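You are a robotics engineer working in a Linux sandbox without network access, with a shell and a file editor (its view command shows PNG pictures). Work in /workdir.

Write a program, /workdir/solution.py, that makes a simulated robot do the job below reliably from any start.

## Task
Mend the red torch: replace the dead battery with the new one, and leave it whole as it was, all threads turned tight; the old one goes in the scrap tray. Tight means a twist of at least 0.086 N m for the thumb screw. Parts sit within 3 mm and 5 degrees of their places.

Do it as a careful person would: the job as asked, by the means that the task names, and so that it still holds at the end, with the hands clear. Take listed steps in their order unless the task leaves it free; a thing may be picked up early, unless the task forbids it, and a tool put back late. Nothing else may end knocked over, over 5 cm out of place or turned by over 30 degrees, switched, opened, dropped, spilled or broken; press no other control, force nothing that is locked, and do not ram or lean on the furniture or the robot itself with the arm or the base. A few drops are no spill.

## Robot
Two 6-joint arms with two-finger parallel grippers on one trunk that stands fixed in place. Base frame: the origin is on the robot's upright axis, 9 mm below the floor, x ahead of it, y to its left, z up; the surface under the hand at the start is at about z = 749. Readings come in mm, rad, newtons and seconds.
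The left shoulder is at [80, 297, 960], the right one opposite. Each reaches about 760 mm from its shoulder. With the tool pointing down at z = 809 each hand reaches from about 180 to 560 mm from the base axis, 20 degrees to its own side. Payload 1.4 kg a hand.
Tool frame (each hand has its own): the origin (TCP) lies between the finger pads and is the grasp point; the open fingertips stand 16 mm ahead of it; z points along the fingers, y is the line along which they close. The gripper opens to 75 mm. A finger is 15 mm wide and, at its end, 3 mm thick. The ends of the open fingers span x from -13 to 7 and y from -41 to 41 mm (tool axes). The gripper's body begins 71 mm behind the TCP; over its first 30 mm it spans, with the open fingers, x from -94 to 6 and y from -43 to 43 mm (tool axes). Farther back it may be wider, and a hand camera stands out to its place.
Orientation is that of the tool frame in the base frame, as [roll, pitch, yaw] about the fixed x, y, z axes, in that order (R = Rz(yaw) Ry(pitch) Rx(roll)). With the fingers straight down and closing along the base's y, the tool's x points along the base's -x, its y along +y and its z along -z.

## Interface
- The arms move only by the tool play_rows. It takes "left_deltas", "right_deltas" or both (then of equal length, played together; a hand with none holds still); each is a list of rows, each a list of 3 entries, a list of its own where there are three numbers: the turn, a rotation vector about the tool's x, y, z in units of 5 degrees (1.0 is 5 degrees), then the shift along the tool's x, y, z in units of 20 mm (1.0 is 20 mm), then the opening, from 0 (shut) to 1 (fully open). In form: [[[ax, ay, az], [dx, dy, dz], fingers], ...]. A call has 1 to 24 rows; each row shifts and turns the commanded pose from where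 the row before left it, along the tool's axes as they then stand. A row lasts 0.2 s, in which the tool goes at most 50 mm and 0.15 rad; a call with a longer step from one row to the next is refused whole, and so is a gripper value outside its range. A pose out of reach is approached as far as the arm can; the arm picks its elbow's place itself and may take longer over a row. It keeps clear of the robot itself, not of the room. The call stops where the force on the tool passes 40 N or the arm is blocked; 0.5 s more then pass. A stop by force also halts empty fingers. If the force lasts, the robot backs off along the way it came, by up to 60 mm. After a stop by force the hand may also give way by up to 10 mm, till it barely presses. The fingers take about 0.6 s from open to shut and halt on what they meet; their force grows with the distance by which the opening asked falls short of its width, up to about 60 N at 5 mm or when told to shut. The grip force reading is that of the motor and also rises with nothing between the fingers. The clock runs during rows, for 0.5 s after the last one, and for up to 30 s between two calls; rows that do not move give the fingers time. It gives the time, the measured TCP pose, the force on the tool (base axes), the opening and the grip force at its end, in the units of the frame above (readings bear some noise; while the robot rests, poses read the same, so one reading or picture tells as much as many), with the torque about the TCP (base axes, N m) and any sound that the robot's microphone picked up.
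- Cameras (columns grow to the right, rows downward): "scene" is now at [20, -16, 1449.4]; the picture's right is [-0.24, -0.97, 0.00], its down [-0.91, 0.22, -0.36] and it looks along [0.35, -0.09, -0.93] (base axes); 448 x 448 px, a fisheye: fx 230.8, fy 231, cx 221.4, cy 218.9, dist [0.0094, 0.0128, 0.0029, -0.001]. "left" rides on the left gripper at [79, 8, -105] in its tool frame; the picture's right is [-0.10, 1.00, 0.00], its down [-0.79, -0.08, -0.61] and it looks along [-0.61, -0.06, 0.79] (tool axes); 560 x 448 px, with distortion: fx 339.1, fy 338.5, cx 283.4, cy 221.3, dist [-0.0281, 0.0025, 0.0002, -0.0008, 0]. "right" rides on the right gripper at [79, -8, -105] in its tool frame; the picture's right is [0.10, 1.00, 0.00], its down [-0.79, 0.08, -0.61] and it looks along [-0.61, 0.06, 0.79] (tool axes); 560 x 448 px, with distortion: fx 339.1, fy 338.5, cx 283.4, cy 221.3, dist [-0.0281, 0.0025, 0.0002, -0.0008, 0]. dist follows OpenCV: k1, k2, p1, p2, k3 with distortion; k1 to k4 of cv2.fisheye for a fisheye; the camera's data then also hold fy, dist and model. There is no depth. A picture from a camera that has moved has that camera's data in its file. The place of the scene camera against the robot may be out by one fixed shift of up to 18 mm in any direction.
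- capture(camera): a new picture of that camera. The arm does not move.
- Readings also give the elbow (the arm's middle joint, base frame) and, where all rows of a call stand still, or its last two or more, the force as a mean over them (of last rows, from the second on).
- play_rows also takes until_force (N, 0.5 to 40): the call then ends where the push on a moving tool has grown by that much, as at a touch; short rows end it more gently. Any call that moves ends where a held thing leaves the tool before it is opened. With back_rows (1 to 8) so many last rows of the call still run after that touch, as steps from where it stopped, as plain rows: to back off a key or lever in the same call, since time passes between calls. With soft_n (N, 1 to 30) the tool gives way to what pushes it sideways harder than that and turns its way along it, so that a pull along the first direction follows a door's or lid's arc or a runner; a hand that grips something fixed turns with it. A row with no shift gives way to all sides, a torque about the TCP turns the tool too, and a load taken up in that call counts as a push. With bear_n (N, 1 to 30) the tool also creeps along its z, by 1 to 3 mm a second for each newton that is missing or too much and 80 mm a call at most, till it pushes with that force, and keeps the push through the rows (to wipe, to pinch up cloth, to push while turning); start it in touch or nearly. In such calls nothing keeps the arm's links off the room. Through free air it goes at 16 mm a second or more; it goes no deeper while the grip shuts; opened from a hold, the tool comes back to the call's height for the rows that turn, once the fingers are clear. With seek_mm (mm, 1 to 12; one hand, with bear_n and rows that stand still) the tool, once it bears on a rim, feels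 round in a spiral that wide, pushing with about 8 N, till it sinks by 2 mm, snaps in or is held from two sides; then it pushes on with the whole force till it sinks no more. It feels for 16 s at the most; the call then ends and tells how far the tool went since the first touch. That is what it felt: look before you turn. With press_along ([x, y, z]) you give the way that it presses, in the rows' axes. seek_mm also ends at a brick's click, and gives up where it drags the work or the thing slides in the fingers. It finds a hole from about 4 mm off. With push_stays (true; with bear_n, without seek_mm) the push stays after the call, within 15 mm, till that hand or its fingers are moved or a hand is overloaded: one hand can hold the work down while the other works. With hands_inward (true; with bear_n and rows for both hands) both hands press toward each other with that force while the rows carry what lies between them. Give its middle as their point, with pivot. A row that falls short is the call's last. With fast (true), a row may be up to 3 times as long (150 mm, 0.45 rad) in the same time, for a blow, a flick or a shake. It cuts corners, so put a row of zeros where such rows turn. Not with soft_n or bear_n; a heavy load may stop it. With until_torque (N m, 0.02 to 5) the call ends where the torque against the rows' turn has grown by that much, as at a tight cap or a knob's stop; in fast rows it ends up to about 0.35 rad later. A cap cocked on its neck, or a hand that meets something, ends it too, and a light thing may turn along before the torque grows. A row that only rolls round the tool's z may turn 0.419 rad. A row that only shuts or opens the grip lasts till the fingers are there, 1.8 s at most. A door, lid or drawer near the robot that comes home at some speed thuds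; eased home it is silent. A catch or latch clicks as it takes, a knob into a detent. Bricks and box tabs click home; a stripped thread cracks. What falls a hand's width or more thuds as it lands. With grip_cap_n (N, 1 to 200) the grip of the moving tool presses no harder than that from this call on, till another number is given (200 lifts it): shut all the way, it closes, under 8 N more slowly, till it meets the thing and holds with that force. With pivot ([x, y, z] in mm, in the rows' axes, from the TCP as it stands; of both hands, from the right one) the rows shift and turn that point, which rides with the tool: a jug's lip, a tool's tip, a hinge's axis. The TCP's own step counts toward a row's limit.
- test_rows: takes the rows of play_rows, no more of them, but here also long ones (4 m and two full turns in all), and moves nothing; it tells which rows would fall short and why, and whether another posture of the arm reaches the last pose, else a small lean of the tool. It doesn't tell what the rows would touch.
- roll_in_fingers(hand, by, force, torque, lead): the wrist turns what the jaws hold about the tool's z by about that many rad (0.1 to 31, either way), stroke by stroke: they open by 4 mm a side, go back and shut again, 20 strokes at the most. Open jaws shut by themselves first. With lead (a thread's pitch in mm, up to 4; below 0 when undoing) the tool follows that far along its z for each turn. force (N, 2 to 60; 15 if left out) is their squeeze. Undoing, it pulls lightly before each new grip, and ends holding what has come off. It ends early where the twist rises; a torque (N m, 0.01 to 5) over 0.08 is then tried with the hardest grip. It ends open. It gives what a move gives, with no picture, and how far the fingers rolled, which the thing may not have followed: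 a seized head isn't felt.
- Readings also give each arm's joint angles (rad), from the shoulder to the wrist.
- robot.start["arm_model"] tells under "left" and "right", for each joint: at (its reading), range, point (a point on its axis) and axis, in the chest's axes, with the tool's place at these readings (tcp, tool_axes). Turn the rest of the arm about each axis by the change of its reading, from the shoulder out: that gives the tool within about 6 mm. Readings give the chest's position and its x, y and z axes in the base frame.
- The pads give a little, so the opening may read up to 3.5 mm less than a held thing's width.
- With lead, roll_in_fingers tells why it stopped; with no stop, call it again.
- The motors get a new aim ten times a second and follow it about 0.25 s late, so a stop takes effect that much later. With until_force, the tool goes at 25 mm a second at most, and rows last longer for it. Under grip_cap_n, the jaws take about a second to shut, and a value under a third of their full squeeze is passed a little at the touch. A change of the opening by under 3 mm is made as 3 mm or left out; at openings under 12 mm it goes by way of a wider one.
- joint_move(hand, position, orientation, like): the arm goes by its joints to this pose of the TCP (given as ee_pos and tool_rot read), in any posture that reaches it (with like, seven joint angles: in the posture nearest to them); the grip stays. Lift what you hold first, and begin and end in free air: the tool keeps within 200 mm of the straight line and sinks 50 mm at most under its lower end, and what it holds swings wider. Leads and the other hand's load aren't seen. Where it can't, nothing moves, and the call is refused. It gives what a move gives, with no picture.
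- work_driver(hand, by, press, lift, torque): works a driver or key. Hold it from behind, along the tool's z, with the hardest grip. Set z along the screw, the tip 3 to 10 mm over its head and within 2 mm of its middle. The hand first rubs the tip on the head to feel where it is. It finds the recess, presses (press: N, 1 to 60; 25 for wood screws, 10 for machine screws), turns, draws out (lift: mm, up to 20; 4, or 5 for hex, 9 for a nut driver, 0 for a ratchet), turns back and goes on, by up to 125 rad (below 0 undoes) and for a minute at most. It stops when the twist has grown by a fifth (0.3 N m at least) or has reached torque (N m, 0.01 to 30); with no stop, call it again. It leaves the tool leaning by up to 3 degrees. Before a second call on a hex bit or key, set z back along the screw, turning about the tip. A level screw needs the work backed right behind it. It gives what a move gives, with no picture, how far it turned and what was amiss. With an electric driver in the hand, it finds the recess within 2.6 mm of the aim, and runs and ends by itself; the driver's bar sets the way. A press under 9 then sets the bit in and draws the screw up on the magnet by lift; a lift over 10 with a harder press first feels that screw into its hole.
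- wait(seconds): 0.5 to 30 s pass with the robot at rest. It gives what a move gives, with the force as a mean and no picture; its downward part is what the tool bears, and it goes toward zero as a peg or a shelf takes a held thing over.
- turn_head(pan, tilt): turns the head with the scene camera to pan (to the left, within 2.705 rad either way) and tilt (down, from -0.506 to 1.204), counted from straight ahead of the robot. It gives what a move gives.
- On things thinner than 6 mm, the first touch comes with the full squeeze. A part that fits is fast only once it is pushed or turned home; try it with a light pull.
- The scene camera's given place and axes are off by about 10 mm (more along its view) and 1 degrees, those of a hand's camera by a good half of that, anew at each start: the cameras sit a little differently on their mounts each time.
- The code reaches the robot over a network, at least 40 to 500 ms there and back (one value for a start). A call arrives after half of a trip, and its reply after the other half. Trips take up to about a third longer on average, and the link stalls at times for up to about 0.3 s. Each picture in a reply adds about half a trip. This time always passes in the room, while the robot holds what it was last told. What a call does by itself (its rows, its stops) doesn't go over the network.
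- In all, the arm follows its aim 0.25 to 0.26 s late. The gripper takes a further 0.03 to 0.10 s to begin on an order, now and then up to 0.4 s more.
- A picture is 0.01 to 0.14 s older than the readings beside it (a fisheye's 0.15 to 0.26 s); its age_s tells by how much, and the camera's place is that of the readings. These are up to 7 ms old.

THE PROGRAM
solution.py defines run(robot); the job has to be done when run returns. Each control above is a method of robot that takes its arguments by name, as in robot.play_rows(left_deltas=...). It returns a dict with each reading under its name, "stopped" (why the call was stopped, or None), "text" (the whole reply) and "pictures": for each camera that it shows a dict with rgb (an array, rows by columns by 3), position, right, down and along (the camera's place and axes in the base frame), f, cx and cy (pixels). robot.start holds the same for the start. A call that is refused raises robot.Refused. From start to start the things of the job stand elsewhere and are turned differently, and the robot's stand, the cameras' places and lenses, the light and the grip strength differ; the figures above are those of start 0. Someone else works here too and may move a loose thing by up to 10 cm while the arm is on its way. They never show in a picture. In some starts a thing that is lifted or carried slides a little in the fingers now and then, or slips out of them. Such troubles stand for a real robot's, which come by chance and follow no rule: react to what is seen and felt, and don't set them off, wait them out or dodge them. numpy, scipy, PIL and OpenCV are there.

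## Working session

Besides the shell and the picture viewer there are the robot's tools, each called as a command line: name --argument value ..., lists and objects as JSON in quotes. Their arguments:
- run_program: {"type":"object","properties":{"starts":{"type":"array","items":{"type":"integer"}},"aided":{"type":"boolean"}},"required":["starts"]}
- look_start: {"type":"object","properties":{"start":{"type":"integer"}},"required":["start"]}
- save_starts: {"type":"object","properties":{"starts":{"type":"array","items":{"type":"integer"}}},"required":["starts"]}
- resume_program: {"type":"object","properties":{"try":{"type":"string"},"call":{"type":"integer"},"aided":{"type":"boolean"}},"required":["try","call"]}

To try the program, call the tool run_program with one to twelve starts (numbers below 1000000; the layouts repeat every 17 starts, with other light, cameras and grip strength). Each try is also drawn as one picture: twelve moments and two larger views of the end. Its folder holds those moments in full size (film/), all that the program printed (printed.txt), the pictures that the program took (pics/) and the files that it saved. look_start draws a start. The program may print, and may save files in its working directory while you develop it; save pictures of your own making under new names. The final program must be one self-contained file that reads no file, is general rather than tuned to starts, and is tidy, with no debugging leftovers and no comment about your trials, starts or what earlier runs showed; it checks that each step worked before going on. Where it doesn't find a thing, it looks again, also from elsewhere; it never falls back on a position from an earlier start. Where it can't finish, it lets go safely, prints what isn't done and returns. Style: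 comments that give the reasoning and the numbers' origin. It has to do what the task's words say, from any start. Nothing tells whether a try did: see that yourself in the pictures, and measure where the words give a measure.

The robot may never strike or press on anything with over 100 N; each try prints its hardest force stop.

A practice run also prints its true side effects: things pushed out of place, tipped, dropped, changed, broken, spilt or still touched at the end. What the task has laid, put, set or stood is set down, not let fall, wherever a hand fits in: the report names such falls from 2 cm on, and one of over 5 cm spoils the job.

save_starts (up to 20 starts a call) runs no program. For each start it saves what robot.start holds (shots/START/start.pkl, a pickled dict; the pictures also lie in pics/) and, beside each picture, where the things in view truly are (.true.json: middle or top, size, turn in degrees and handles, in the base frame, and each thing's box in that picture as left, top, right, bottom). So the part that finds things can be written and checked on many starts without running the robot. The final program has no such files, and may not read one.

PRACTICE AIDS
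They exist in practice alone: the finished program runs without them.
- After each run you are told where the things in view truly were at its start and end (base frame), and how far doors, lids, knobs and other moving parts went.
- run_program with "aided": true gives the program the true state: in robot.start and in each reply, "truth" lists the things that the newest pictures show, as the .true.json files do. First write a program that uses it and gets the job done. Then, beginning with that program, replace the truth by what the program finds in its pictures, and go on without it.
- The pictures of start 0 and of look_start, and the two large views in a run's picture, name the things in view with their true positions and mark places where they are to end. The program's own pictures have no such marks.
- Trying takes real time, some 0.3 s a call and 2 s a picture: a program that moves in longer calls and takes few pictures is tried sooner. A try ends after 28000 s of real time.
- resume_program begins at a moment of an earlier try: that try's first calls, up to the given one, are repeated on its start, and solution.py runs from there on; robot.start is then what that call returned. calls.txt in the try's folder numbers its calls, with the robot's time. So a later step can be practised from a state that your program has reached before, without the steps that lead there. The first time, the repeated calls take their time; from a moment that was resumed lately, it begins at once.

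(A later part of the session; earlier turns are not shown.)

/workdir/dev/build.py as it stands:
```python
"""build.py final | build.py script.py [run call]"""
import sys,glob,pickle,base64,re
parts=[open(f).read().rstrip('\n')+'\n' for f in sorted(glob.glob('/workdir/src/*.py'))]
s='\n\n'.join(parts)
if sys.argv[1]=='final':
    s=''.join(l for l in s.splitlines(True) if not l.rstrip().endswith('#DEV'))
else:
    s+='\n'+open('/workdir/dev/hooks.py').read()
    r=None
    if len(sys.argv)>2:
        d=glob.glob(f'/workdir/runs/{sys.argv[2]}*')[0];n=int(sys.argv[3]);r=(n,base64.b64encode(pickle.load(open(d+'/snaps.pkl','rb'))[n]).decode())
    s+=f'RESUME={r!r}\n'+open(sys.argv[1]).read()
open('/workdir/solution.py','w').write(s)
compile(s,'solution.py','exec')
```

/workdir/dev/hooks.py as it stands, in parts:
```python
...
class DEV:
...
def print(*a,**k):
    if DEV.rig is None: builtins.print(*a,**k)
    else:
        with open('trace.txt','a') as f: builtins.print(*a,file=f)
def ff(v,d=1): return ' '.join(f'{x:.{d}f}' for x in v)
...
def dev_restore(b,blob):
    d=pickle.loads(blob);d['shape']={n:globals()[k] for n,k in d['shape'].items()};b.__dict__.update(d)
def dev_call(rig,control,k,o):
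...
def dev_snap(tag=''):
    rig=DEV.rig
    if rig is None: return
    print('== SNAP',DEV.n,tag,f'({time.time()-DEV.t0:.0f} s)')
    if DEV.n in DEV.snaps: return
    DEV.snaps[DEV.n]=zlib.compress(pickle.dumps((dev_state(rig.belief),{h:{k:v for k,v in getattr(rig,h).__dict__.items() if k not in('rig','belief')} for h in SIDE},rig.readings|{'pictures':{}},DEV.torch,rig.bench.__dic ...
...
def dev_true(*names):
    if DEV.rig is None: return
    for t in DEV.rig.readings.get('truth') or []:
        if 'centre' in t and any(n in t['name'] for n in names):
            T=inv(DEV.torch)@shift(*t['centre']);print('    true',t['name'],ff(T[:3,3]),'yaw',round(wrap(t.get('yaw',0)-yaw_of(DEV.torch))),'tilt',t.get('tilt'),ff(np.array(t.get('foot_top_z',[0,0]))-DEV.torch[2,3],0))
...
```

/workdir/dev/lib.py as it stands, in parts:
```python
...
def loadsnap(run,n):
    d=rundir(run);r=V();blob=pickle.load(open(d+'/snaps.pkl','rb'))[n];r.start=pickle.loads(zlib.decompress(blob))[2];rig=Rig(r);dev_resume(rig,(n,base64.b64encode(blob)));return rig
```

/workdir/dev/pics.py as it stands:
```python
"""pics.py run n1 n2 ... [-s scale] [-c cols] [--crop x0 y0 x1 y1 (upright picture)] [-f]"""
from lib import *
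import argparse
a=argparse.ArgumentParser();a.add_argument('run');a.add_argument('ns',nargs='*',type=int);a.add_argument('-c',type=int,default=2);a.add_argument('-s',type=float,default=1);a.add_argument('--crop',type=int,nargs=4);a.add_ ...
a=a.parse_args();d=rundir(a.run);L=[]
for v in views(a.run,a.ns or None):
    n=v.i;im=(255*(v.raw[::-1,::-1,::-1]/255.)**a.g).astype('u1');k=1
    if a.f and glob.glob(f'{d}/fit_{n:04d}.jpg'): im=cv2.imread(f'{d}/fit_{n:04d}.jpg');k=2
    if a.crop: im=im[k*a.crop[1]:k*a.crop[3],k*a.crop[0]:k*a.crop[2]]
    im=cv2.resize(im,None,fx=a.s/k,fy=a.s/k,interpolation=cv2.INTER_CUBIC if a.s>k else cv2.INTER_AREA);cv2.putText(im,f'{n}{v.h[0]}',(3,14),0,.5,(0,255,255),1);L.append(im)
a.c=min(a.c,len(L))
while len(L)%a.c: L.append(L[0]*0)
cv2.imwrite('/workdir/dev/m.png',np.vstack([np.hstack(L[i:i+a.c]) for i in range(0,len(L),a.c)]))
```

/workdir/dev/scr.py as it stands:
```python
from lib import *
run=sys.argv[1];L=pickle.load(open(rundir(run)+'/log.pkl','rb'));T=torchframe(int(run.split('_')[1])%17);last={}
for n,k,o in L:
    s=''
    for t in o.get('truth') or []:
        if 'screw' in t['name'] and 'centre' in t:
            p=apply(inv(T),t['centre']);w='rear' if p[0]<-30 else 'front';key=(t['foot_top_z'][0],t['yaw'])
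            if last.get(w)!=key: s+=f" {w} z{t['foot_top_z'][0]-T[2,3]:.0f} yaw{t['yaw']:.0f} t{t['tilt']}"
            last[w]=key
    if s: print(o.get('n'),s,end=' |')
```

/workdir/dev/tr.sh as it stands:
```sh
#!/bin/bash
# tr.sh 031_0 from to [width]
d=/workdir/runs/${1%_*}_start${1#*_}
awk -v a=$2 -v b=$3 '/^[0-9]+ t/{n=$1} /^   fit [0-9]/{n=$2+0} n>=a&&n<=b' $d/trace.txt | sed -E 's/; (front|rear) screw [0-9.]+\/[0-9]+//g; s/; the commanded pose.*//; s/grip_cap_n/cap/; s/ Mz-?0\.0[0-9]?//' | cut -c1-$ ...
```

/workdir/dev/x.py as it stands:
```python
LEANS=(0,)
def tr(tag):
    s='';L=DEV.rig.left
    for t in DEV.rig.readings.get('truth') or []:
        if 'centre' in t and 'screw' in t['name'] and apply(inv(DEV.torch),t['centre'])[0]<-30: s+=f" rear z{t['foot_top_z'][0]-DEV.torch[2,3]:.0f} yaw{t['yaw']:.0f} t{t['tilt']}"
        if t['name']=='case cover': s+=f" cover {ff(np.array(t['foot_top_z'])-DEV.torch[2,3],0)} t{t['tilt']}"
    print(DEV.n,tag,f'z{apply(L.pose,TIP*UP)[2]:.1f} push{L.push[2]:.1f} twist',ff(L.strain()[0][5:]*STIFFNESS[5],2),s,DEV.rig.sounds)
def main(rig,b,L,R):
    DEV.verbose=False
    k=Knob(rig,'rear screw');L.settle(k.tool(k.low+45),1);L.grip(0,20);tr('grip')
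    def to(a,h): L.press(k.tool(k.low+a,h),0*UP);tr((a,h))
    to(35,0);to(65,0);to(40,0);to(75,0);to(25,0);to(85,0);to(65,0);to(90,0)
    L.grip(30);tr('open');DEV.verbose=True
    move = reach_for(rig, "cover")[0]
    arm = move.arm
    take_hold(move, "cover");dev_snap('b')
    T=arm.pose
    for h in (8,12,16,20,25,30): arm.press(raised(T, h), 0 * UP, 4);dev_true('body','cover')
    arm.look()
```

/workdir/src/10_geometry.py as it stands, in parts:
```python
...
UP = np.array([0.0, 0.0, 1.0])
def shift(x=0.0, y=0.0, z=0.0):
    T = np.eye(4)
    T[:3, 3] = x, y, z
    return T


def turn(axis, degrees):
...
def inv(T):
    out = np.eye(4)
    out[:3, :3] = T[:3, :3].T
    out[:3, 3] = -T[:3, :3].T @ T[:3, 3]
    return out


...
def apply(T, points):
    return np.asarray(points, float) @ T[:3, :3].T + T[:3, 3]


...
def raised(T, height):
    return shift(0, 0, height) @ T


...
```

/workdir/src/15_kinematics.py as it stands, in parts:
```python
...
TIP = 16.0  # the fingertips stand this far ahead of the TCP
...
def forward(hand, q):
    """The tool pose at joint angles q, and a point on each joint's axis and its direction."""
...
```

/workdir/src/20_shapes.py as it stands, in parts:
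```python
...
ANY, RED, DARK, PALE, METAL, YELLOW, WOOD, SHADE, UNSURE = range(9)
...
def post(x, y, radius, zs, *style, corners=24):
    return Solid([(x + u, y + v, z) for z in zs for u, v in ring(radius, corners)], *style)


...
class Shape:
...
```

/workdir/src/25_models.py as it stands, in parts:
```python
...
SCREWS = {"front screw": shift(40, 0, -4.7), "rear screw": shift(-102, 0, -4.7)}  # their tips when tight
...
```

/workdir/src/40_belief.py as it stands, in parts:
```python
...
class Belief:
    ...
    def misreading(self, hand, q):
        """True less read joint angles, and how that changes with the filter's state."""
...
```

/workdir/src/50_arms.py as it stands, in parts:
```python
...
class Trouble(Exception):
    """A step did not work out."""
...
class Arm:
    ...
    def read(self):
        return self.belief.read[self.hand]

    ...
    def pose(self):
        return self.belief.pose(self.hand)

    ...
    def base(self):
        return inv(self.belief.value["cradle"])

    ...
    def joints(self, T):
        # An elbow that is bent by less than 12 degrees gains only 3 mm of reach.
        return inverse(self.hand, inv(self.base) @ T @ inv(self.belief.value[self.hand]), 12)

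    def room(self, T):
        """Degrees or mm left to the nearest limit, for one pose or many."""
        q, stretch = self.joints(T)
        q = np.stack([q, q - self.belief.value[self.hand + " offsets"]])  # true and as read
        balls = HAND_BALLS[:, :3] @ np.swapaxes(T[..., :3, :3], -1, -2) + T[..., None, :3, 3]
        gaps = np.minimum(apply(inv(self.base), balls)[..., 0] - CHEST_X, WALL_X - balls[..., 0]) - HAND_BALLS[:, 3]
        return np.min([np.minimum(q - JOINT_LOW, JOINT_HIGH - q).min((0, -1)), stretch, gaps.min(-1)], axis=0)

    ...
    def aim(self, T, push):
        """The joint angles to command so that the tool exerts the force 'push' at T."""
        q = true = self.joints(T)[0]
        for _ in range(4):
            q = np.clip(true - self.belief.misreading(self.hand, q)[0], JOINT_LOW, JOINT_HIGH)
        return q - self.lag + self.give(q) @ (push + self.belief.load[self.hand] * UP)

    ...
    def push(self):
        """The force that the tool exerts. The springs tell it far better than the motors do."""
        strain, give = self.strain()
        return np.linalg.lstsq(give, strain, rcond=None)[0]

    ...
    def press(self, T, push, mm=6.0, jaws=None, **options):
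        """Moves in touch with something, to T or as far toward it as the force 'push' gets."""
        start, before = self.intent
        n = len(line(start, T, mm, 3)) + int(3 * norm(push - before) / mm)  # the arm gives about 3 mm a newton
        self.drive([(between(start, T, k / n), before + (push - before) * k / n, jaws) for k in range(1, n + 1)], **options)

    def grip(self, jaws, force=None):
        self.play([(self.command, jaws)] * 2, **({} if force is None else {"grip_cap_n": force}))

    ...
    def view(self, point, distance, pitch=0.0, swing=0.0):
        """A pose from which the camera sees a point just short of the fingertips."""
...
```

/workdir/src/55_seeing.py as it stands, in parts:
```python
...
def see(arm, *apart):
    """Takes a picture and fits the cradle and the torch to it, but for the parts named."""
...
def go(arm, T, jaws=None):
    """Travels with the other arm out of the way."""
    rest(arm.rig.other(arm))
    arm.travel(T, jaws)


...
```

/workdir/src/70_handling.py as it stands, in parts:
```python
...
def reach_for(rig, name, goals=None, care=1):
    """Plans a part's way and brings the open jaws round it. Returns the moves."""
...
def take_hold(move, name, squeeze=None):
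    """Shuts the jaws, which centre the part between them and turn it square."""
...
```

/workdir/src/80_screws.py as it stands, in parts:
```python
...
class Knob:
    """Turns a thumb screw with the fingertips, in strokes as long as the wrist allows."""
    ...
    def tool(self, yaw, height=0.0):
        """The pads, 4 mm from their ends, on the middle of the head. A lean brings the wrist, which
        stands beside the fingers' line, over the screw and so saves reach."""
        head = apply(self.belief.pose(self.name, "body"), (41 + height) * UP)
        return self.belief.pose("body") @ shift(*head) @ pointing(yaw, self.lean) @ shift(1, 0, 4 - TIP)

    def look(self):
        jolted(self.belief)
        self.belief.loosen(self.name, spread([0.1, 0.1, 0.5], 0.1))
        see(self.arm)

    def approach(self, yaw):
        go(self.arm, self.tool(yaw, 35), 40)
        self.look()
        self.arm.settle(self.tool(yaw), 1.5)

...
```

```bash
cd /workdir && head -11 runs/039_start10/trace.txt | cut -c1-150;  tail -19 runs/039_start10/trace.txt | cut -c1-150; cd dev; python3 scr.py 039_10
```

```text
   > rear screw left 0 -69.88 22.12
68 grip z73.4 push0.6 twist -0.00  cover 40 80 t0 rear z40 yaw68 t0 []
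69 (35, 0) z73.7 push0.4 twist -0.02  cover 40 80 t0 rear z40 yaw58 t0 []
70 (65, 0) z74.8 push0.0 twist 0.04  cover 40 79 t0 rear z41 yaw88 t1 []
71 (40, 0) z73.8 push0.3 twist -0.04  cover 40 80 t0 rear z40 yaw63 t0 []
72 (75, 0) z73.7 push0.2 twist 0.01  cover 40 80 t0 rear z40 yaw98 t0 []
73 (25, 0) z73.4 push0.5 twist -0.03  cover 40 80 t0 rear z40 yaw48 t0 []
74 (85, 0) z74.9 push-0.2 twist 0.00  cover 40 80 t0 rear z40 yaw105 t1 []
75 (65, 0) z73.4 push0.3 twist -0.02  cover 40 80 t0 rear z40 yaw85 t1 []
76 (90, 0) z75.3 push-0.6 twist 0.10  cover 40 80 t1 rear z40 yaw94 t1 []
77 open z74.7 push-0.4 twist 0.07  cover 40 80 t0 rear z40 yaw93 t0 []
88 t285 R2  tip[1.4 -2.2 47.3] r[-179.6 0.0 1.7] push[-0.2 -0.1 1.3] Mz0.0 o55.8 g30 
    true case cover -0.1 13.5 64.0 yaw 0 tilt 0 44 83
    true torch body 0.0 14.5 39.0 yaw 0 tilt 2 1 76
89 t286 R2  tip[1.3 -2.6 50.0] r[-179.4 -0.2 2.0] push[-0.4 0.1 1.6] Mz0.03 o55.8 g30 
    true case cover 0.9 13.4 67.0 yaw 0 tilt 1 46 87
    true torch body -0.1 13.5 41.0 yaw 0 tilt 2 3 79
90 t287 R1  tip[1.8 -2.9 52.6] r[-179.8 -0.4 2.2] push[-0.6 0.3 1.9] Mz0.04 o55.8 g30 
    true case cover 0.9 13.4 69.0 yaw 0 tilt 1 48 90
    true torch body 0.9 13.4 43.0 yaw 0 tilt 2 5 82
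91 t288 R1  tip[2.4 -3.3 53.7] r[-179.4 -0.4 2.3] push[-0.7 0.0 3.1] Mz-0.04 o55.8 g30 
    true case cover 1.8 12.3 69.0 yaw 0 tilt 1 48 91
    true torch body 0.8 12.4 44.0 yaw 0 tilt 2 6 82
92 t290 R2  tip[2.4 -4.8 56.3] r[-179.4 -0.6 2.7] push[-0.9 0.2 3.8] Mz-0.04 o55.8 g30 
    true case cover 2.7 11.2 72.0 yaw 0 tilt 2 50 94
    true torch body 1.7 11.3 47.0 yaw 0 tilt 1 9 85
93 t291 R2  tip[3.4 -4.9 62.2] r[-179.5 -0.4 2.8] push[-0.7 0.2 3.7] Mz0.0 o55.8 g30 
    true case cover 1.7 11.3 78.0 yaw 0 tilt 2 56 100
    true torch body 1.6 10.3 53.0 yaw 0 tilt 1 15 91
== SNAP 94 end (67 s)
None  rear z40 yaw68 t0 front z40 yaw46 t0 |69  rear z40 yaw58 t0 front z40 yaw45 t0 |70  rear z41 yaw88 t1 |71  rear z40 yaw63 t0 |72  rear z40 yaw98 t0 |73  rear z40 yaw48 t0 |74  rear z40 yaw105 t1 |75  rear z40 yaw85 t1 |76  rear z40 yaw94 t1 front z40 yaw46 t1 |77  rear z40 yaw93 t0 |88  front z40 yaw45 t2 |89  rear z43 yaw93 t2 front z43 yaw45 t2 |90  rear z45 yaw93 t2 front z46 yaw45 t2 |92  rear z48 yaw93 t1 front z49 yaw45 t1 |93  rear z54 yaw93 t1 front z55 yaw45 t1 |
```

```bash
cd /workdir && python3 - <<'EOF'
s=open('dev/x.py').read()
s=s[:s.index('def main')]+'''def main(rig,b,L,R):
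    for n,x in (('rear screw',-120),('front screw',40)):
        k=Knob(rig,n);a=k.arm;k.approach(k.low);a.grip(0,20)
        a.press(k.tool(k.low+40,0),0*UP);a.press(k.tool(k.low+70,15),0*UP);a.press(k.tool(k.low+70,50),0*UP);see(a,*SCREWS);dev_true('screw');dev_snap(n)
        T=shift(x-SCREWS[n][0,3],-90,0)@a.pose;a.move(T);a.move(raised(T,-75));a.grip(40);a.move(T)
        del b.shape[n]
    for n in SCREWS: b.shape[n]=Shape([post(0,0,.1,(10,11),UNSURE,0)])
    globals()['TINY']=b.shape['front screw'];b.shape['rear screw']=TINY
    for sw,d in ((0,160),(-40,160),(40,160)):
        go(L,L.view(np.array([-209,95,20.]),d,swing=sw),75);see(L)
    move = reach_for(rig, "cover")[0]
    arm = move.arm
    take_hold(move, "cover");dev_snap('b')
    T=arm.pose
    for h in (8,12,16,20,25,30): arm.press(raised(T, h), 0 * UP, 4);dev_true('body','cover')
    arm.look()
'''
open('dev/x.py','w').write(s.replace('        del b.shape[n]\n',''))
EOF
python3 dev/build.py dev/x.py 036_start10 66
```

```text
(no output)
```

resume_program --try "runs/036_start10" --call 66 --aided true

```text
start 10: the program ran to its end; ended at 329 s after 51 calls; force stops 0; side effects: wt cover is still touched; picture: runs/040_start10/film.png
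truly, at the start (base frame, mm): new battery middle [633.0, -301.0, 755.0], turned -145.0 degrees; case cover middle [451.0, -87.0, 800.0], turned -84.0 degrees; grip clip middle [495.0, -46.0, 784.0], turned -84.0 degrees; thumb screw middle [426.0, 13.0, 799.0], turned -84.0 degrees; scrap tray top [333.0, -297.0, 744.0], turned -84.0 degrees; scrap tray middle [333.0, -297.0, 753.0], turned -84.0 degrees; brown mailer right outer wall middle [311.0, 355.0, 742.0], turned to -0.0 degrees (shut 90.0, open 0.0); brown mailer middle [299.0, 469.0, 742.0], turned -84.0 degrees; brown mailer right wall top middle [314.0, 320.0, 742.0], turned to -0.0 degrees (shut 90.0, open 0.0); brown mailer right front ear middle [228.0, 359.0, 742.0], turned to -0.0 degrees (shut 90.0, open 0.0); brown mailer right back ear middle [391.0, 376.0, 742.0], turned to 0.0 degrees (shut 90.0, open 0.0); brown mailer front wall middle [217.0, 460.0, 742.0], turned to 0.0 degrees (shut 90.0, open 0.0); brown mailer right inner wall middle [318.0, 286.0, 742.0], turned to -0.0 degrees (shut 90.0, open 0.0); brown mailer back wall middle [382.0, 478.0, 742.0], turned to -0.0 degrees (shut 90.0, open 0.0); brown mailer right lid wing middle [472.0, 392.0, 742.0], turned to 0.0 degrees (shut 90.0, open 0.0); brown mailer lid middle [462.0, 486.0, 742.0], turned to -0.0 degrees (shut 90.0, open 0.0)
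truly, at the end (base frame, mm): new battery middle [633.0, -301.0, 755.0], turned -145.0 degrees; case cover middle [451.0, -88.0, 832.0], turned -83.0 degrees; grip clip middle [494.0, -46.0, 816.0], turned -83.0 degrees; thumb screw middle [256.0, 39.0, 747.0], turned 132.0 degrees; thumb screw middle [369.0, -79.0, 747.0], turned 2.0 degrees; dead battery middle [433.0, -56.0, 778.0], turned -84.0 degrees; scrap tray top [333.0, -297.0, 744.0], turned -84.0 degrees; torch body middle [451.0, -87.0, 777.0], turned -84.0 degrees; brown mailer right inner wall middle [318.0, 286.0, 742.0], turned to -0.0 degrees (shut 90.0, open 0.0); brown mailer right wall top middle [314.0, 320.0, 742.0], turned to -0.0 degrees (shut 90.0, open 0.0); scrap tray middle [333.0, -297.0, 753.0], turned -84.0 degrees; brown mailer right outer wall middle [311.0, 355.0, 742.0], turned to -0.0 degrees (shut 90.0, open 0.0); leaflet middle [694.0, 6.0, 873.0], turned -89.0 degrees; brown mailer right back ear middle [391.0, 376.0, 742.0], turned to 0.0 degrees (shut 90.0, open 0.0); brown mailer right front ear middle [228.0, 359.0, 742.0], turned to -0.0 degrees (shut 90.0, open 0.0); brown mailer right lid wing middle [472.0, 392.0, 742.0], turned to 0.0 degrees (shut 90.0, open 0.0)
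truly, parts that move: brown mailer right outer wall turns from 90 (shut) to 0 (open) degrees: -0 at the start, -0 to -0 on the way, -0 at the end; brown mailer right wall top turns from 90 (shut) to 0 (open) degrees: -0 at the start, -0 to -0 on the way, -0 at the end; brown mailer right front ear turns from 90 (shut) to 0 (open) degrees: -0 at the start, -0 to -0 on the way, -0 at the end; brown mailer right back ear turns from 90 (shut) to 0 (open) degrees: 0 at the start, 0 to 0 on the way, 0 at the end; brown mailer front wall turns from 90 (shut) to 0 (open) degrees: 0 at the start, 0 to 0 on the way, 0 at the end; brown mailer right inner wall turns from 90 (shut) to 0 (open) degrees: -0 at the start, -0 to -0 on the way, -0 at the end; brown mailer back wall turns from 90 (shut) to 0 (open) degrees: -0 at the start, -0 to -0 on the way, -0 at the end; brown mailer right lid wing turns from 90 (shut) to 0 (open) degrees: 0 at the start, 0 to 0 on the way, 0 at the end
```

```bash
cd /workdir && grep -E "fit|true th" runs/040_start10/trace.txt | cut -c1-70;  tail -19 runs/040_start10/trace.txt | cut -c1-150; cd dev; python3 scr.py 040_10
```

```text
   fit 69l 0.82 z2.2 cradle 0.89/182 [1.1 0.1 0.6 0.1 -0.2 0.0]; body 
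   fit 75l 0.91 z4.1 cradle 0.92/185 [-1.1 0.3 2.1 0.2 -0.3 0.1]; body
    true thumb screw -92.0 10.1 108.0 yaw 168 tilt 1 85 131
    true thumb screw 39.7 0.3 62.0 yaw 129 tilt 0 40 85
   fit 82r 0.90 z2.0 cradle 0.86/77 [-0.5 -0.3 0.1 -0.0 -0.1 0.1]; bod
   fit 90r 0.91 z2.0 cradle 0.92/68 [-0.1 -0.6 -0.6 -0.2 -0.0 0.1]; bo
    true thumb screw -145.7 -166.3 7.0 yaw -144 tilt 79 -8 21
    true thumb screw 40.7 0.2 111.0 yaw -161 tilt 0 88 134
   fit 97l 0.85 z2.5 cradle 0.83/109 [1.6 -0.5 -0.5 -0.2 0.2 0.1]; bod
   fit 99l 0.86 z1.2 cradle 0.76/114 [-0.2 -0.5 -0.5 -0.2 0.1 -0.0]; b
   fit 101l 0.84 z1.7 cradle 0.00/0 [-1.3 0.5 -1.1 0.1 0.2 0.0]; body 
   fit 104r 0.87 z2.3 cradle 0.76/140 [1.2 -0.1 0.0 0.0 0.0 0.1]; body
   fit 106r 0.77 z1.5 cradle 0.61/137 [0.4 -0.3 0.2 0.0 0.0 0.1]; body
111 t322 R2  tip[-0.3 -1.1 48.4] r[-179.5 -0.1 1.0] push[-0.3 0.0 1.2] Mz-0.07 o55.8 g31 
    true case cover 0.0 14.5 63.0 yaw 1 tilt 1 43 84
    true torch body 0.0 14.5 38.0 yaw 0 tilt 2 1 76
112 t323 R2  tip[-0.5 -1.0 56.8] r[-179.4 0.0 0.7] push[-0.0 0.1 -0.3] Mz0.0 o55.8 g31 {'heard': 'pop'}
    true case cover 0.0 14.5 72.0 yaw 1 tilt 0 52 92
    true torch body 0.0 14.5 37.0 yaw 0 tilt 0 1 73
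113 t324 R2  tip[-0.5 -0.8 62.7] r[-179.4 0.2 0.6] push[0.1 0.2 -0.9] Mz0.01 o55.8 g31 
    true case cover 0.0 14.5 78.0 yaw 1 tilt 0 58 98
    true torch body 0.0 14.5 37.0 yaw 0 tilt 0 1 73
114 t325 R1  tip[-1.1 -0.8 66.9] r[-179.4 0.2 0.6] push[0.1 0.2 -1.1] Mz0.01 o55.8 g31 
    true case cover 0.0 14.5 82.0 yaw 1 tilt 0 62 102
    true torch body 0.0 14.5 37.0 yaw 0 tilt 0 1 73
115 t327 R2  tip[-0.3 0.1 72.9] r[-179.4 0.2 0.6] push[0.1 0.3 -1.4] Mz-0.03 o55.8 g31 
    true case cover 0.1 15.5 88.0 yaw 1 tilt 0 69 108
    true torch body 0.0 14.5 37.0 yaw 0 tilt 0 1 73
116 t328 R2  tip[-0.7 -1.1 77.0] r[-179.4 0.0 0.7] push[0.0 0.3 -1.1] Mz0.0 o55.8 g31 
    true case cover 1.0 14.4 92.0 yaw 1 tilt 0 73 112
    true torch body 0.0 14.5 37.0 yaw 0 tilt 0 1 73
== SNAP 117 end (90 s)
None  rear z40 yaw68 t0 front z40 yaw46 t0 |72  rear z40 yaw77 t0 |73  rear z56 yaw84 t1 front z40 yaw45 t0 |74  rear z85 yaw84 t1 |76  rear z82 yaw85 t0 |77  rear z11 yaw85 t2 |78  rear z-9 yaw125 t78 |79  rear z-8 yaw132 t79 |87  front z40 yaw85 t1 |88  front z54 yaw115 t0 |89  front z88 yaw115 t0 |91  front z90 yaw115 t0 |92  front z13 yaw115 t1 |93  front z-9 yaw2 t79 |94  front z-10 yaw2 t79 |
```

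```bash
cd /workdir && dev/tr.sh 040_10 70 77 150; cd dev; python3 pics.py 040_10 75 90 97 101 -c 2 -s 1.5 --crop 100 60 460 340
```

```text
70 t238 L3  tip[-101.8 -0.3 74.1] r[-69.6 1.5 -1.0] push[0.1 0.3 0.1] o39.4 g0 
71 t241 L2 cap=20 tip[-101.9 -0.1 72.5] r[-69.4 1.3 -0.9] push[-0.0 -0.3 0.8] o16.7 g19 
72 t244 L14  tip[-101.8 -0.3 72.8] r[-30.2 0.4 -1.7] push[0.1 -0.0 0.6] Mz-0.13 o16.7 g18 
73 t248 L10  tip[-101.8 0.9 89.1] r[0.4 -0.0 -1.6] push[-0.1 0.1 0.3] o16.7 g18 
74 t250 L6  tip[-91.9 9.7 120.7] r[0.5 1.8 0.7] push[0.2 -0.1 0.7] o16.7 g18 
   fit 75l 0.91 z4.1 cradle 0.92/185 [-1.1 0.3 2.1 0.2 -0.3 0.1]; body 0.89/27; cover 0.88/128; clip 0.95/59
    true thumb screw -92.0 10.1 108.0 yaw 168 tilt 1 85 131
    true thumb screw 39.7 0.3 62.0 yaw 129 tilt 0 40 85
== SNAP 75 rear screw (26 s)
76 t252 L4  tip[-111.8 -81.0 117.7] r[0.4 1.4 -0.2] push[0.1 0.3 1.0] o16.7 g18 
77 t254 L3  tip[-109.1 -80.3 45.0] r[0.4 1.6 0.8] push[-0.1 -0.2 -0.1] o16.7 g18 Traceback (most recent call last):
  File "/workdir/dev/pics.py", line 6, in <module>
    for v in views(a.run,a.ns or None):
             ~~~~~^^^^^^^^^^^^^^^^^^^^
  File "/workdir/dev/lib.py", line 20, in views
    v.b=Belief();dev_restore(v.b,zlib.decompress(o['belief']));out.append(v)
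                 ~~~~~~~~~~~^^^^^^^^^^^^^^^^^^^^^^^^^^^^^^^^^^
  File "<string>", line 21, in dev_restore
KeyError: 'TINY'
```

View /workdir/dev/m.png

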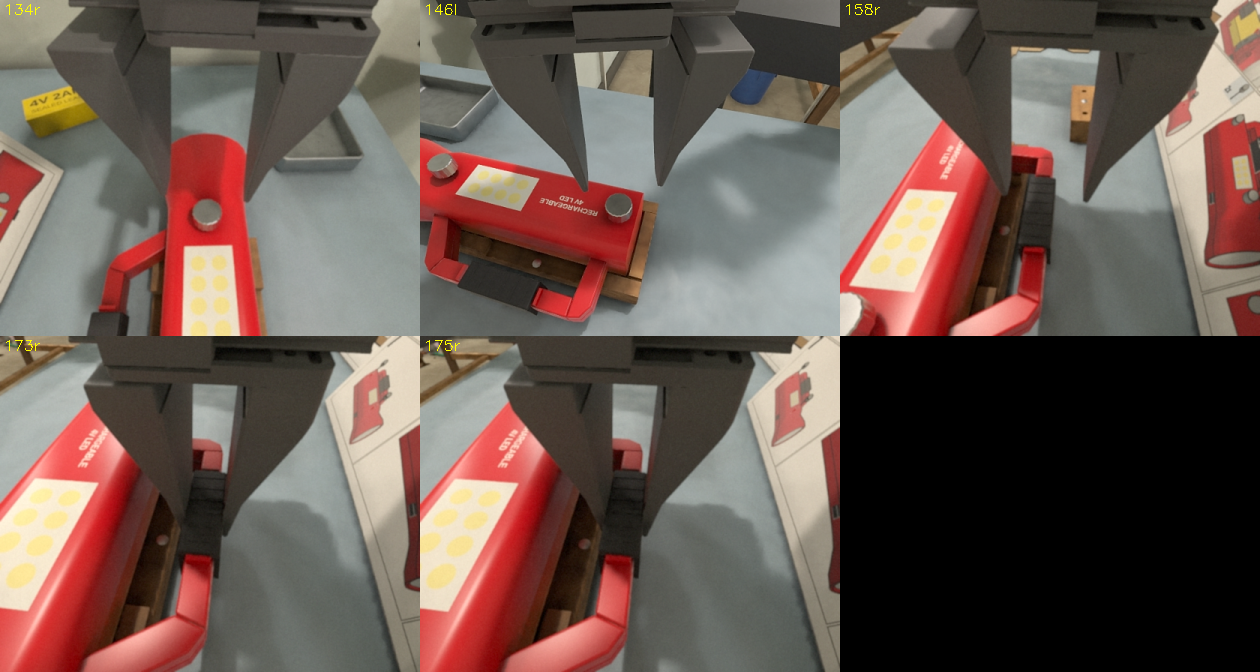

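```bash
cd /workdir && sed -i "s/d\['shape'\]={n:globals()\[k\] for/d['shape']={n:globals().get(k,SCREW) for/" dev/hooks.py && cd dev && python3 pics.py 040_10 75 90 97 101 -c 2 -s 1.5 --crop 100 60 460 340; python3 - <<'EOF'
from lib import *
import lib
lib.LEANS=(0,)
rig=loadsnap('040_10',75);L=rig.left;b=rig.belief;k=Knob(rig,'rear screw')
print(b.value['left trim'],b.value['left offsets'])
for h in (0,15,30,40,50,60):
    T=k.tool(0,h);true,st=L.joints(T);q=L.aim(T,0*UP)+L.lag
    got=L.base@forward('left',q+b.misreading('left',q)[0])[0]@b.value['left']
    print(h,round(float(L.room(T)),1),round(st,1),ff(true),'|',ff(q),'|',ff((got-T)[:3,3]))
EOF
```

```text
   > rear screw left 0 -69.86 162.14
[-2.08  1.9  10.73  0.    0.    0.  ] [ 0.01  0.01  0.78 -3.58 -0.63  2.38]
0 10.9 18.4 41.1 60.5 46.8 73.5 89.5 -42.4 | 41.1 61.1 45.3 75.9 90.1 -44.8 | 0.0 0.0 -0.0
15 7.6 14.5 41.1 60.3 43.6 76.8 89.5 -42.4 | 41.1 60.9 42.3 79.1 90.1 -44.8 | 0.0 0.0 -0.0
30 3.9 10.2 41.1 60.6 39.6 80.5 89.5 -42.4 | 41.1 61.0 38.7 82.6 90.1 -44.8 | 0.0 0.0 -0.0
40 1.2 7.1 41.1 61.2 36.3 83.3 89.5 -42.4 | 41.1 61.4 35.7 85.2 90.1 -44.8 | 0.0 0.0 0.0
50 -2.0 3.8 41.1 62.1 32.2 86.4 89.5 -42.5 | 41.1 62.1 32.0 88.0 90.1 -44.8 | 0.6 0.6 -0.1
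60 -5.9 0.4 41.1 63.8 26.5 90.4 89.5 -42.5 | 41.1 63.4 27.2 88.0 90.1 -44.8 | 11.4 10.6 -1.7
```

View /workdir/dev/m.png

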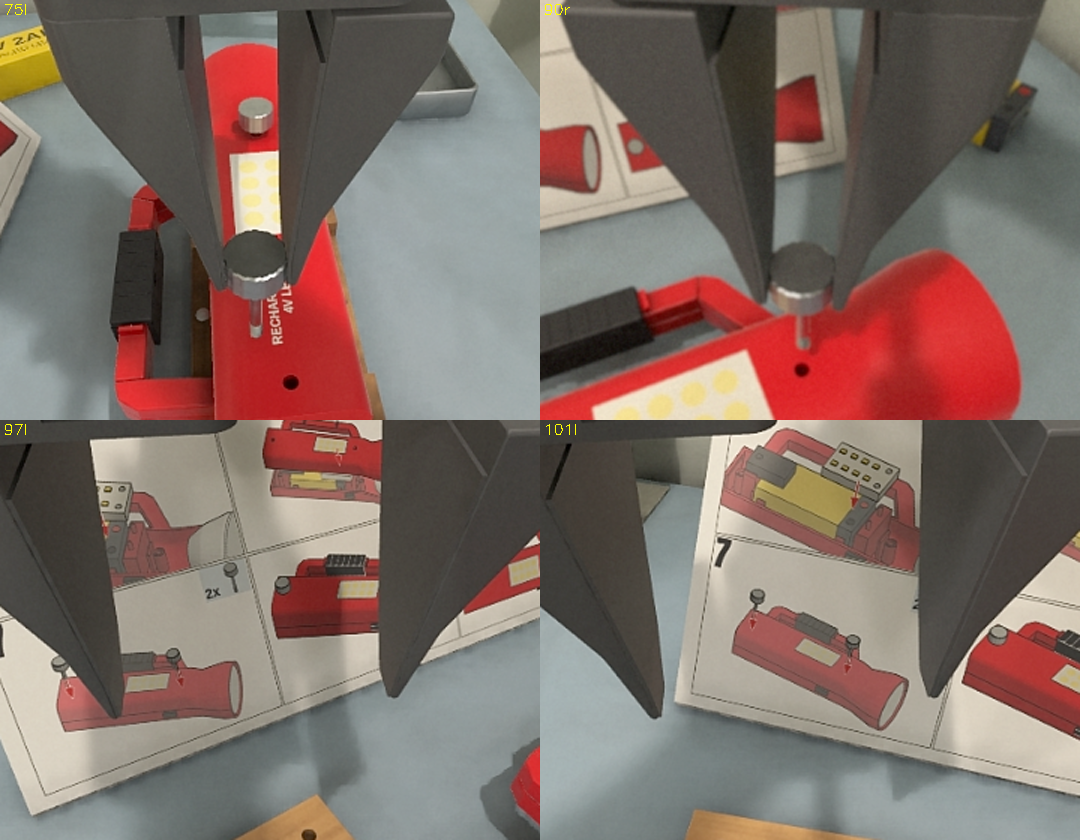

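```bash
cd /workdir && cat > dev/x.py <<'EOF'
LEANS=(0,)
def tr(tag):
    s='';L=DEV.rig.right
    for t in DEV.rig.readings.get('truth') or []:
        if 'centre' in t and t['name'] in('thumb screw','case cover','torch body'):
            p=apply(inv(DEV.torch),t['centre']);s+=f" | {t['name'][-5:]} {ff(p,0)} y{t['yaw']:.0f} t{t['tilt']}"
    print(DEV.n,tag,f'[{ff(apply(L.pose,TIP*UP))}] push[{ff(L.push)}]',s,DEV.rig.sounds)
def main(rig,b,L,R):
    DEV.verbose=False;T=R.pose
    def to(h,yaw=0,push=(0,0,0)):
        R.press(raised(T,h)@turn('z',-yaw),np.array(push,float));tr((h,yaw,push))
        if rig.sounds: raise Trouble('pop')
    to(5,0,(0,0,1.5))
    for y in (2,4,-2,-4,6,-6): to(5,y,(0,0,2))
    to(5,6,(0,0,4));to(5,6,(0,0,5.5));to(0)
    to(4,0,(-6,0,0));to(5,0,(-6,0,2));to(5,0,(-6,0,4));to(5,0,(-6,0,5.5));to(0)
    to(4,0,(0,-5,0));to(5,0,(0,-5,2));to(5,0,(0,-5,4));to(0)
EOF
python3 dev/build.py dev/x.py 036_start10 77
```

```text
(no output)
```

resume_program --try "runs/036_start10" --call 77 --aided true

```text
start 10: the program ran to its end; ended at 261 s after 4 calls; force stops 0; side effects: wt cover is still touched; picture: runs/041_start10/film.png
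truly, at the start (base frame, mm): new battery middle [633.0, -301.0, 755.0], turned -145.0 degrees; case cover middle [451.0, -87.0, 800.0], turned -84.0 degrees; grip clip middle [495.0, -46.0, 784.0], turned -84.0 degrees; thumb screw middle [426.0, 13.0, 799.0], turned -84.0 degrees; scrap tray top [333.0, -297.0, 744.0], turned -84.0 degrees; scrap tray middle [333.0, -297.0, 753.0], turned -84.0 degrees; brown mailer right outer wall middle [311.0, 355.0, 742.0], turned to -0.0 degrees (shut 90.0, open 0.0); brown mailer middle [299.0, 469.0, 742.0], turned -84.0 degrees; brown mailer right wall top middle [314.0, 320.0, 742.0], turned to -0.0 degrees (shut 90.0, open 0.0); brown mailer right front ear middle [228.0, 359.0, 742.0], turned to -0.0 degrees (shut 90.0, open 0.0); brown mailer right back ear middle [391.0, 376.0, 742.0], turned to 0.0 degrees (shut 90.0, open 0.0); brown mailer front wall middle [217.0, 460.0, 742.0], turned to 0.0 degrees (shut 90.0, open 0.0); brown mailer right inner wall middle [318.0, 286.0, 742.0], turned to -0.0 degrees (shut 90.0, open 0.0); brown mailer back wall middle [382.0, 478.0, 742.0], turned to -0.0 degrees (shut 90.0, open 0.0); brown mailer right lid wing middle [472.0, 392.0, 742.0], turned to 0.0 degrees (shut 90.0, open 0.0); brown mailer lid middle [462.0, 486.0, 742.0], turned to -0.0 degrees (shut 90.0, open 0.0)
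truly, at the end (base frame, mm): case cover middle [451.0, -88.0, 807.0], turned -85.0 degrees; grip clip middle [495.0, -49.0, 790.0], turned -85.0 degrees; thumb screw middle [428.0, 12.0, 805.0], turned 66.0 degrees; thumb screw middle [440.0, -129.0, 807.0], turned 40.0 degrees; scrap tray top [333.0, -297.0, 744.0], turned -84.0 degrees; torch body middle [451.0, -87.0, 778.0], turned -85.0 degrees; scrap tray middle [333.0, -297.0, 753.0], turned -84.0 degrees; brown mailer right inner wall middle [318.0, 286.0, 742.0], turned to -0.0 degrees (shut 90.0, open 0.0); brown mailer right wall top middle [314.0, 320.0, 742.0], turned to -0.0 degrees (shut 90.0, open 0.0); brown mailer right outer wall middle [311.0, 355.0, 742.0], turned to -0.0 degrees (shut 90.0, open 0.0); leaflet middle [694.0, 6.0, 873.0], turned -89.0 degrees; brown mailer right back ear middle [391.0, 376.0, 742.0], turned to 0.0 degrees (shut 90.0, open 0.0); brown mailer right front ear middle [228.0, 359.0, 742.0], turned to -0.0 degrees (shut 90.0, open 0.0); brown mailer right lid wing middle [472.0, 392.0, 742.0], turned to 0.0 degrees (shut 90.0, open 0.0); brown mailer middle [299.0, 469.0, 742.0], turned -84.0 degrees; brown mailer back wall middle [382.0, 478.0, 742.0], turned to -0.0 degrees (shut 90.0, open 0.0)
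truly, parts that move: brown mailer right outer wall turns from 90 (shut) to 0 (open) degrees: -0 at the start, -0 to -0 on the way, -0 at the end; brown mailer right wall top turns from 90 (shut) to 0 (open) degrees: -0 at the start, -0 to -0 on the way, -0 at the end; brown mailer right front ear turns from 90 (shut) to 0 (open) degrees: -0 at the start, -0 to -0 on the way, -0 at the end; brown mailer right back ear turns from 90 (shut) to 0 (open) degrees: 0 at the start, 0 to 0 on the way, 0 at the end; brown mailer front wall turns from 90 (shut) to 0 (open) degrees: 0 at the start, 0 to 0 on the way, 0 at the end; brown mailer right inner wall turns from 90 (shut) to 0 (open) degrees: -0 at the start, -0 to -0 on the way, -0 at the end; brown mailer back wall turns from 90 (shut) to 0 (open) degrees: -0 at the start, -0 to -0 on the way, -0 at the end; brown mailer right lid wing turns from 90 (shut) to 0 (open) degrees: 0 at the start, 0 to 0 on the way, 0 at the end
FAILED Trouble('pop')
```

```bash
cd /workdir && grep -E "^[0-9]" runs/041_start10/trace.txt | cut -c1-200
```

```text
78 (5, 0, (0, 0, 1.5)) [2.8 -2.1 46.4] push[-0.3 0.1 2.1]  | cover 1 13 64 y-84 t0 | screw -102 -2 63 y67 t2 | screw 40 -2 63 y45 t2 |  body -0 14 39 y-84 t2 []
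79 (5, 2, (0, 0, 2)) [1.4 -1.2 46.0] push[-0.3 0.2 2.5]  | cover 0 15 64 y-83 t0 | screw -102 -2 63 y68 t3 | screw 40 0 63 y46 t2 |  body 0 15 39 y-83 t3 []
80 (5, 4, (0, 0, 2)) [1.7 -1.2 46.1] push[-0.1 0.3 2.4]  | cover 0 15 64 y-83 t0 | screw -102 -2 63 y68 t3 | screw 40 0 63 y46 t3 |  body 0 15 39 y-83 t3 []
81 (5, -2, (0, 0, 2)) [3.0 -1.4 49.1] push[-0.7 0.4 1.4]  | cover 1 14 67 y-85 t1 | screw -101 2 65 y66 t1 | screw 41 -1 67 y40 t1 |  body 0 15 38 y-85 t1 ['pop']
```

```bash
cd /workdir && python3 - <<'EOF'
s=open('dev/x.py').read()
s=s[:s.index('def main')]+'''def main(rig,b,L,R):
    DEV.verbose=False;T=R.pose
    for i in range(12):
        h=R.pose[2,3]-T[2,3]
        if h>20: break
        R.press(raised(T,h)@turn('z',4*(-1)**i),2.2*UP);tr(i)
'''
open('dev/x.py','w').write(s)
EOF
python3 dev/build.py dev/x.py 036_start10 77
```

```text
(no output)
```

resume_program --try "runs/036_start10" --call 77 --aided true

```text
start 10: the program ran to its end; ended at 274 s after 12 calls; force stops 0; side effects: wt cover is still touched; picture: runs/042_start10/film.png
truly, at the start (base frame, mm): new battery middle [633.0, -301.0, 755.0], turned -145.0 degrees; case cover middle [451.0, -87.0, 800.0], turned -84.0 degrees; grip clip middle [495.0, -46.0, 784.0], turned -84.0 degrees; thumb screw middle [426.0, 13.0, 799.0], turned -84.0 degrees; scrap tray top [333.0, -297.0, 744.0], turned -84.0 degrees; scrap tray middle [333.0, -297.0, 753.0], turned -84.0 degrees; brown mailer right outer wall middle [311.0, 355.0, 742.0], turned to -0.0 degrees (shut 90.0, open 0.0); brown mailer middle [299.0, 469.0, 742.0], turned -84.0 degrees; brown mailer right wall top middle [314.0, 320.0, 742.0], turned to -0.0 degrees (shut 90.0, open 0.0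); brown mailer right front ear middle [228.0, 359.0, 742.0], turned to -0.0 degrees (shut 90.0, open 0.0); brown mailer right back ear middle [391.0, 376.0, 742.0], turned to 0.0 degrees (shut 90.0, open 0.0); brown mailer front wall middle [217.0, 460.0, 742.0], turned to 0.0 degrees (shut 90.0, open 0.0); brown mailer right inner wall middle [318.0, 286.0, 742.0], turned to -0.0 degrees (shut 90.0, open 0.0); brown mailer back wall middle [382.0, 478.0, 742.0], turned to -0.0 degrees (shut 90.0, open 0.0); brown mailer right lid wing middle [472.0, 392.0, 742.0], turned to 0.0 degrees (shut 90.0, open 0.0); brown mailer lid middle [462.0, 486.0, 742.0], turned to -0.0 degrees (shut 90.0, open 0.0)
truly, at the end (base frame, mm): new battery middle [633.0, -301.0, 755.0], turned -145.0 degrees; case cover middle [454.0, -89.0, 811.0], turned -81.0 degrees; grip clip middle [495.0, -46.0, 794.0], turned -81.0 degrees; thumb screw middle [424.0, 9.0, 809.0], turned 67.0 degrees; thumb screw middle [445.0, -131.0, 810.0], turned 43.0 degrees; scrap tray top [333.0, -297.0, 744.0], turned -84.0 degrees; torch body middle [451.0, -90.0, 780.0], turned -82.0 degrees; scrap tray middle [333.0, -297.0, 753.0], turned -84.0 degrees; brown mailer right inner wall middle [318.0, 286.0, 742.0], turned to -0.0 degrees (shut 90.0, open 0.0); brown mailer right wall top middle [314.0, 320.0, 742.0], turned to -0.0 degrees (shut 90.0, open 0.0); brown mailer right outer wall middle [311.0, 355.0, 742.0], turned to -0.0 degrees (shut 90.0, open 0.0); leaflet middle [694.0, 6.0, 873.0], turned -89.0 degrees; brown mailer right back ear middle [391.0, 376.0, 742.0], turned to 0.0 degrees (shut 90.0, open 0.0); brown mailer right front ear middle [228.0, 359.0, 742.0], turned to -0.0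 degrees (shut 90.0, open 0.0); brown mailer right lid wing middle [472.0, 392.0, 742.0], turned to 0.0 degrees (shut 90.0, open 0.0); brown mailer middle [299.0, 469.0, 742.0], turned -84.0 degrees
truly, parts that move: brown mailer right outer wall turns from 90 (shut) to 0 (open) degrees: -0 at the start, -0 to -0 on the way, -0 at the end; brown mailer right wall top turns from 90 (shut) to 0 (open) degrees: -0 at the start, -0 to -0 on the way, -0 at the end; brown mailer right front ear turns from 90 (shut) to 0 (open) degrees: -0 at the start, -0 to -0 on the way, -0 at the end; brown mailer right back ear turns from 90 (shut) to 0 (open) degrees: 0 at the start, 0 to 0 on the way, 0 at the end; brown mailer front wall turns from 90 (shut) to 0 (open) degrees: 0 at the start, 0 to 0 on the way, 0 at the end; brown mailer right inner wall turns from 90 (shut) to 0 (open) degrees: -0 at the start, -0 to -0 on the way, -0 at the end; brown mailer back wall turns from 90 (shut) to 0 (open) degrees: -0 at the start, -0 to -0 on the way, -0 at the end; brown mailer right lid wing turns from 90 (shut) to 0 (open) degrees: 0 at the start, 0 to 0 on the way, 0 at the end
```

```bash
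cd /workdir && grep -E "^[0-9]" runs/042_start10/trace.txt | cut -c1-200; python3 dev/build.py dev/x.py 035_start10 187
```

```text
78 0 [2.4 -1.6 44.5] push[-0.5 0.1 1.8]  | cover 0 15 62 y-85 t1 | screw -102 0 63 y67 t1 | screw 40 -1 63 y45 t1 |  body 0 15 38 y-85 t1 []
79 1 [0.6 -1.3 46.2] push[0.1 0.2 1.4]  | cover 0 15 64 y-83 t0 | screw -101 -2 64 y68 t3 | screw 40 0 63 y45 t3 |  body 0 15 39 y-83 t3 []
80 2 [2.6 -2.0 46.6] push[-0.6 0.4 1.9]  | cover 1 13 65 y-85 t1 | screw -102 0 63 y67 t2 | screw 41 -2 65 y40 t2 |  body 1 13 40 y-85 t2 []
81 3 [1.8 -0.7 46.3] push[-0.2 0.4 1.9]  | cover 1 14 64 y-83 t0 | screw -101 -2 63 y68 t2 | screw 41 0 64 y42 t3 |  body 0 15 39 y-83 t2 ['pop']
82 4 [3.5 -2.6 50.3] push[-0.7 0.5 0.5]  | cover 2 12 69 y-87 t1 | screw -100 2 66 y66 t2 | screw 41 -5 68 y37 t1 |  body 1 14 38 y-85 t2 ['pop']
83 5 [3.4 0.2 51.6] push[-0.8 -0.1 1.5]  | cover 3 16 69 y-82 t1 | screw -98 -2 67 y68 t2 | screw 43 2 69 y42 t1 |  body 3 14 39 y-83 t2 ['pop']
84 6 [4.3 -2.7 53.5] push[-0.9 0.2 1.4]  | cover 3 13 72 y-86 t1 | screw -99 3 69 y65 t2 | screw 42 -4 72 y38 t1 |  body 3 14 41 y-86 t2 ['pop']
85 7 [4.1 1.2 52.4] push[-0.8 -0.8 2.8]  | cover 2 17 71 y-81 t1 | screw -98 -2 69 y69 t2 | screw 43 4 70 y43 t1 |  body 3 14 40 y-82 t2 ['pop']
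86 8 [5.8 -2.6 53.7] push[-1.0 0.4 1.5]  | cover 5 13 72 y-87 t1 | screw -98 5 70 y63 t3 | screw 43 -5 72 y37 t1 |  body 4 15 40 y-86 t3 ['pop']
87 9 [4.1 0.4 53.1] push[-0.8 -0.6 2.6]  | cover 3 17 71 y-81 t1 | screw -97 -2 69 y66 t2 | screw 44 3 70 y43 t1 |  body 3 14 40 y-82 t2 ['pop']
88 10 [5.7 -2.5 54.2] push[-0.9 0.2 1.7]  | cover 4 13 72 y-87 t1 | screw -98 5 70 y62 t3 | screw 43 -5 72 y37 t1 |  body 3 15 40 y-86 t3 ['pop']
89 11 [4.1 1.0 53.3] push[-0.8 -0.0 2.3]  | cover 2 17 71 y-81 t1 | screw -98 -2 69 y67 t3 | screw 43 4 70 y43 t1 |  body 3 14 40 y-82 t3 ['pop']
```

resume_program --try "runs/035_start10" --call 187 --aided true

```text
start 10: the program ran to its end; ended at 449 s after 12 calls; force stops 0; side effects: wt cover is still touched; picture: runs/043_start10/film.png
truly, at the start (base frame, mm): new battery middle [633.0, -301.0, 755.0], turned -145.0 degrees; case cover middle [451.0, -87.0, 800.0], turned -84.0 degrees; grip clip middle [495.0, -46.0, 784.0], turned -84.0 degrees; thumb screw middle [426.0, 13.0, 799.0], turned -84.0 degrees; scrap tray top [333.0, -297.0, 744.0], turned -84.0 degrees; scrap tray middle [333.0, -297.0, 753.0], turned -84.0 degrees; brown mailer right outer wall middle [311.0, 355.0, 742.0], turned to -0.0 degrees (shut 90.0, open 0.0); brown mailer middle [299.0, 469.0, 742.0], turned -84.0 degrees; brown mailer right wall top middle [314.0, 320.0, 742.0], turned to -0.0 degrees (shut 90.0, open 0.0); brown mailer right front ear middle [228.0, 359.0, 742.0], turned to -0.0 degrees (shut 90.0, open 0.0); brown mailer right back ear middle [391.0, 376.0, 742.0], turned to 0.0 degrees (shut 90.0, open 0.0); brown mailer front wall middle [217.0, 460.0, 742.0], turned to 0.0 degrees (shut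 90.0, open 0.0); brown mailer right inner wall middle [318.0, 286.0, 742.0], turned to -0.0 degrees (shut 90.0, open 0.0); brown mailer back wall middle [382.0, 478.0, 742.0], turned to -0.0 degrees (shut 90.0, open 0.0); brown mailer right lid wing middle [472.0, 392.0, 742.0], turned to 0.0 degrees (shut 90.0, open 0.0); brown mailer lid middle [462.0, 486.0, 742.0], turned to -0.0 degrees (shut 90.0, open 0.0)
truly, at the end (base frame, mm): case cover middle [451.0, -87.0, 804.0], turned -83.0 degrees; grip clip middle [494.0, -46.0, 787.0], turned -83.0 degrees; thumb screw middle [424.0, 12.0, 803.0], turned -90.0 degrees; thumb screw middle [441.0, -129.0, 803.0], turned -30.0 degrees; scrap tray top [333.0, -297.0, 744.0], turned -84.0 degrees; torch body middle [451.0, -87.0, 779.0], turned -83.0 degrees; scrap tray middle [333.0, -297.0, 753.0], turned -84.0 degrees; brown mailer right inner wall middle [318.0, 286.0, 742.0], turned to -0.0 degrees (shut 90.0, open 0.0); brown mailer right wall top middle [314.0, 320.0, 742.0], turned to -0.0 degrees (shut 90.0, open 0.0); brown mailer right outer wall middle [311.0, 355.0, 742.0], turned to -0.0 degrees (shut 90.0, open 0.0); leaflet middle [694.0, 6.0, 873.0], turned -89.0 degrees; brown mailer right back ear middle [391.0, 376.0, 742.0], turned to 0.0 degrees (shut 90.0, open 0.0); brown mailer right front ear middle [228.0, 359.0, 742.0], turned to -0.0 degrees (shut 90.0, open 0.0); brown mailer right lid wing middle [472.0, 392.0, 742.0], turned to 0.0 degrees (shut 90.0, open 0.0); brown mailer middle [299.0, 469.0, 742.0], turned -84.0 degrees; brown mailer back wall middle [382.0, 478.0, 742.0], turned to -0.0 degrees (shut 90.0, open 0.0)
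truly, parts that move: brown mailer right outer wall turns from 90 (shut) to 0 (open) degrees: -0 at the start, -0 to -0 on the way, -0 at the end; brown mailer right wall top turns from 90 (shut) to 0 (open) degrees: -0 at the start, -0 to -0 on the way, -0 at the end; brown mailer right front ear turns from 90 (shut) to 0 (open) degrees: -0 at the start, -0 to -0 on the way, -0 at the end; brown mailer right back ear turns from 90 (shut) to 0 (open) degrees: 0 at the start, 0 to 0 on the way, 0 at the end; brown mailer front wall turns from 90 (shut) to 0 (open) degrees: 0 at the start, 0 to 0 on the way, 0 at the end; brown mailer right inner wall turns from 90 (shut) to 0 (open) degrees: -0 at the start, -0 to -0 on the way, -0 at the end; brown mailer back wall turns from 90 (shut) to 0 (open) degrees: -0 at the start, -0 to -0 on the way, -0 at the end; brown mailer right lid wing turns from 90 (shut) to 0 (open) degrees: 0 at the start, 0 to 0 on the way, 0 at the end
```

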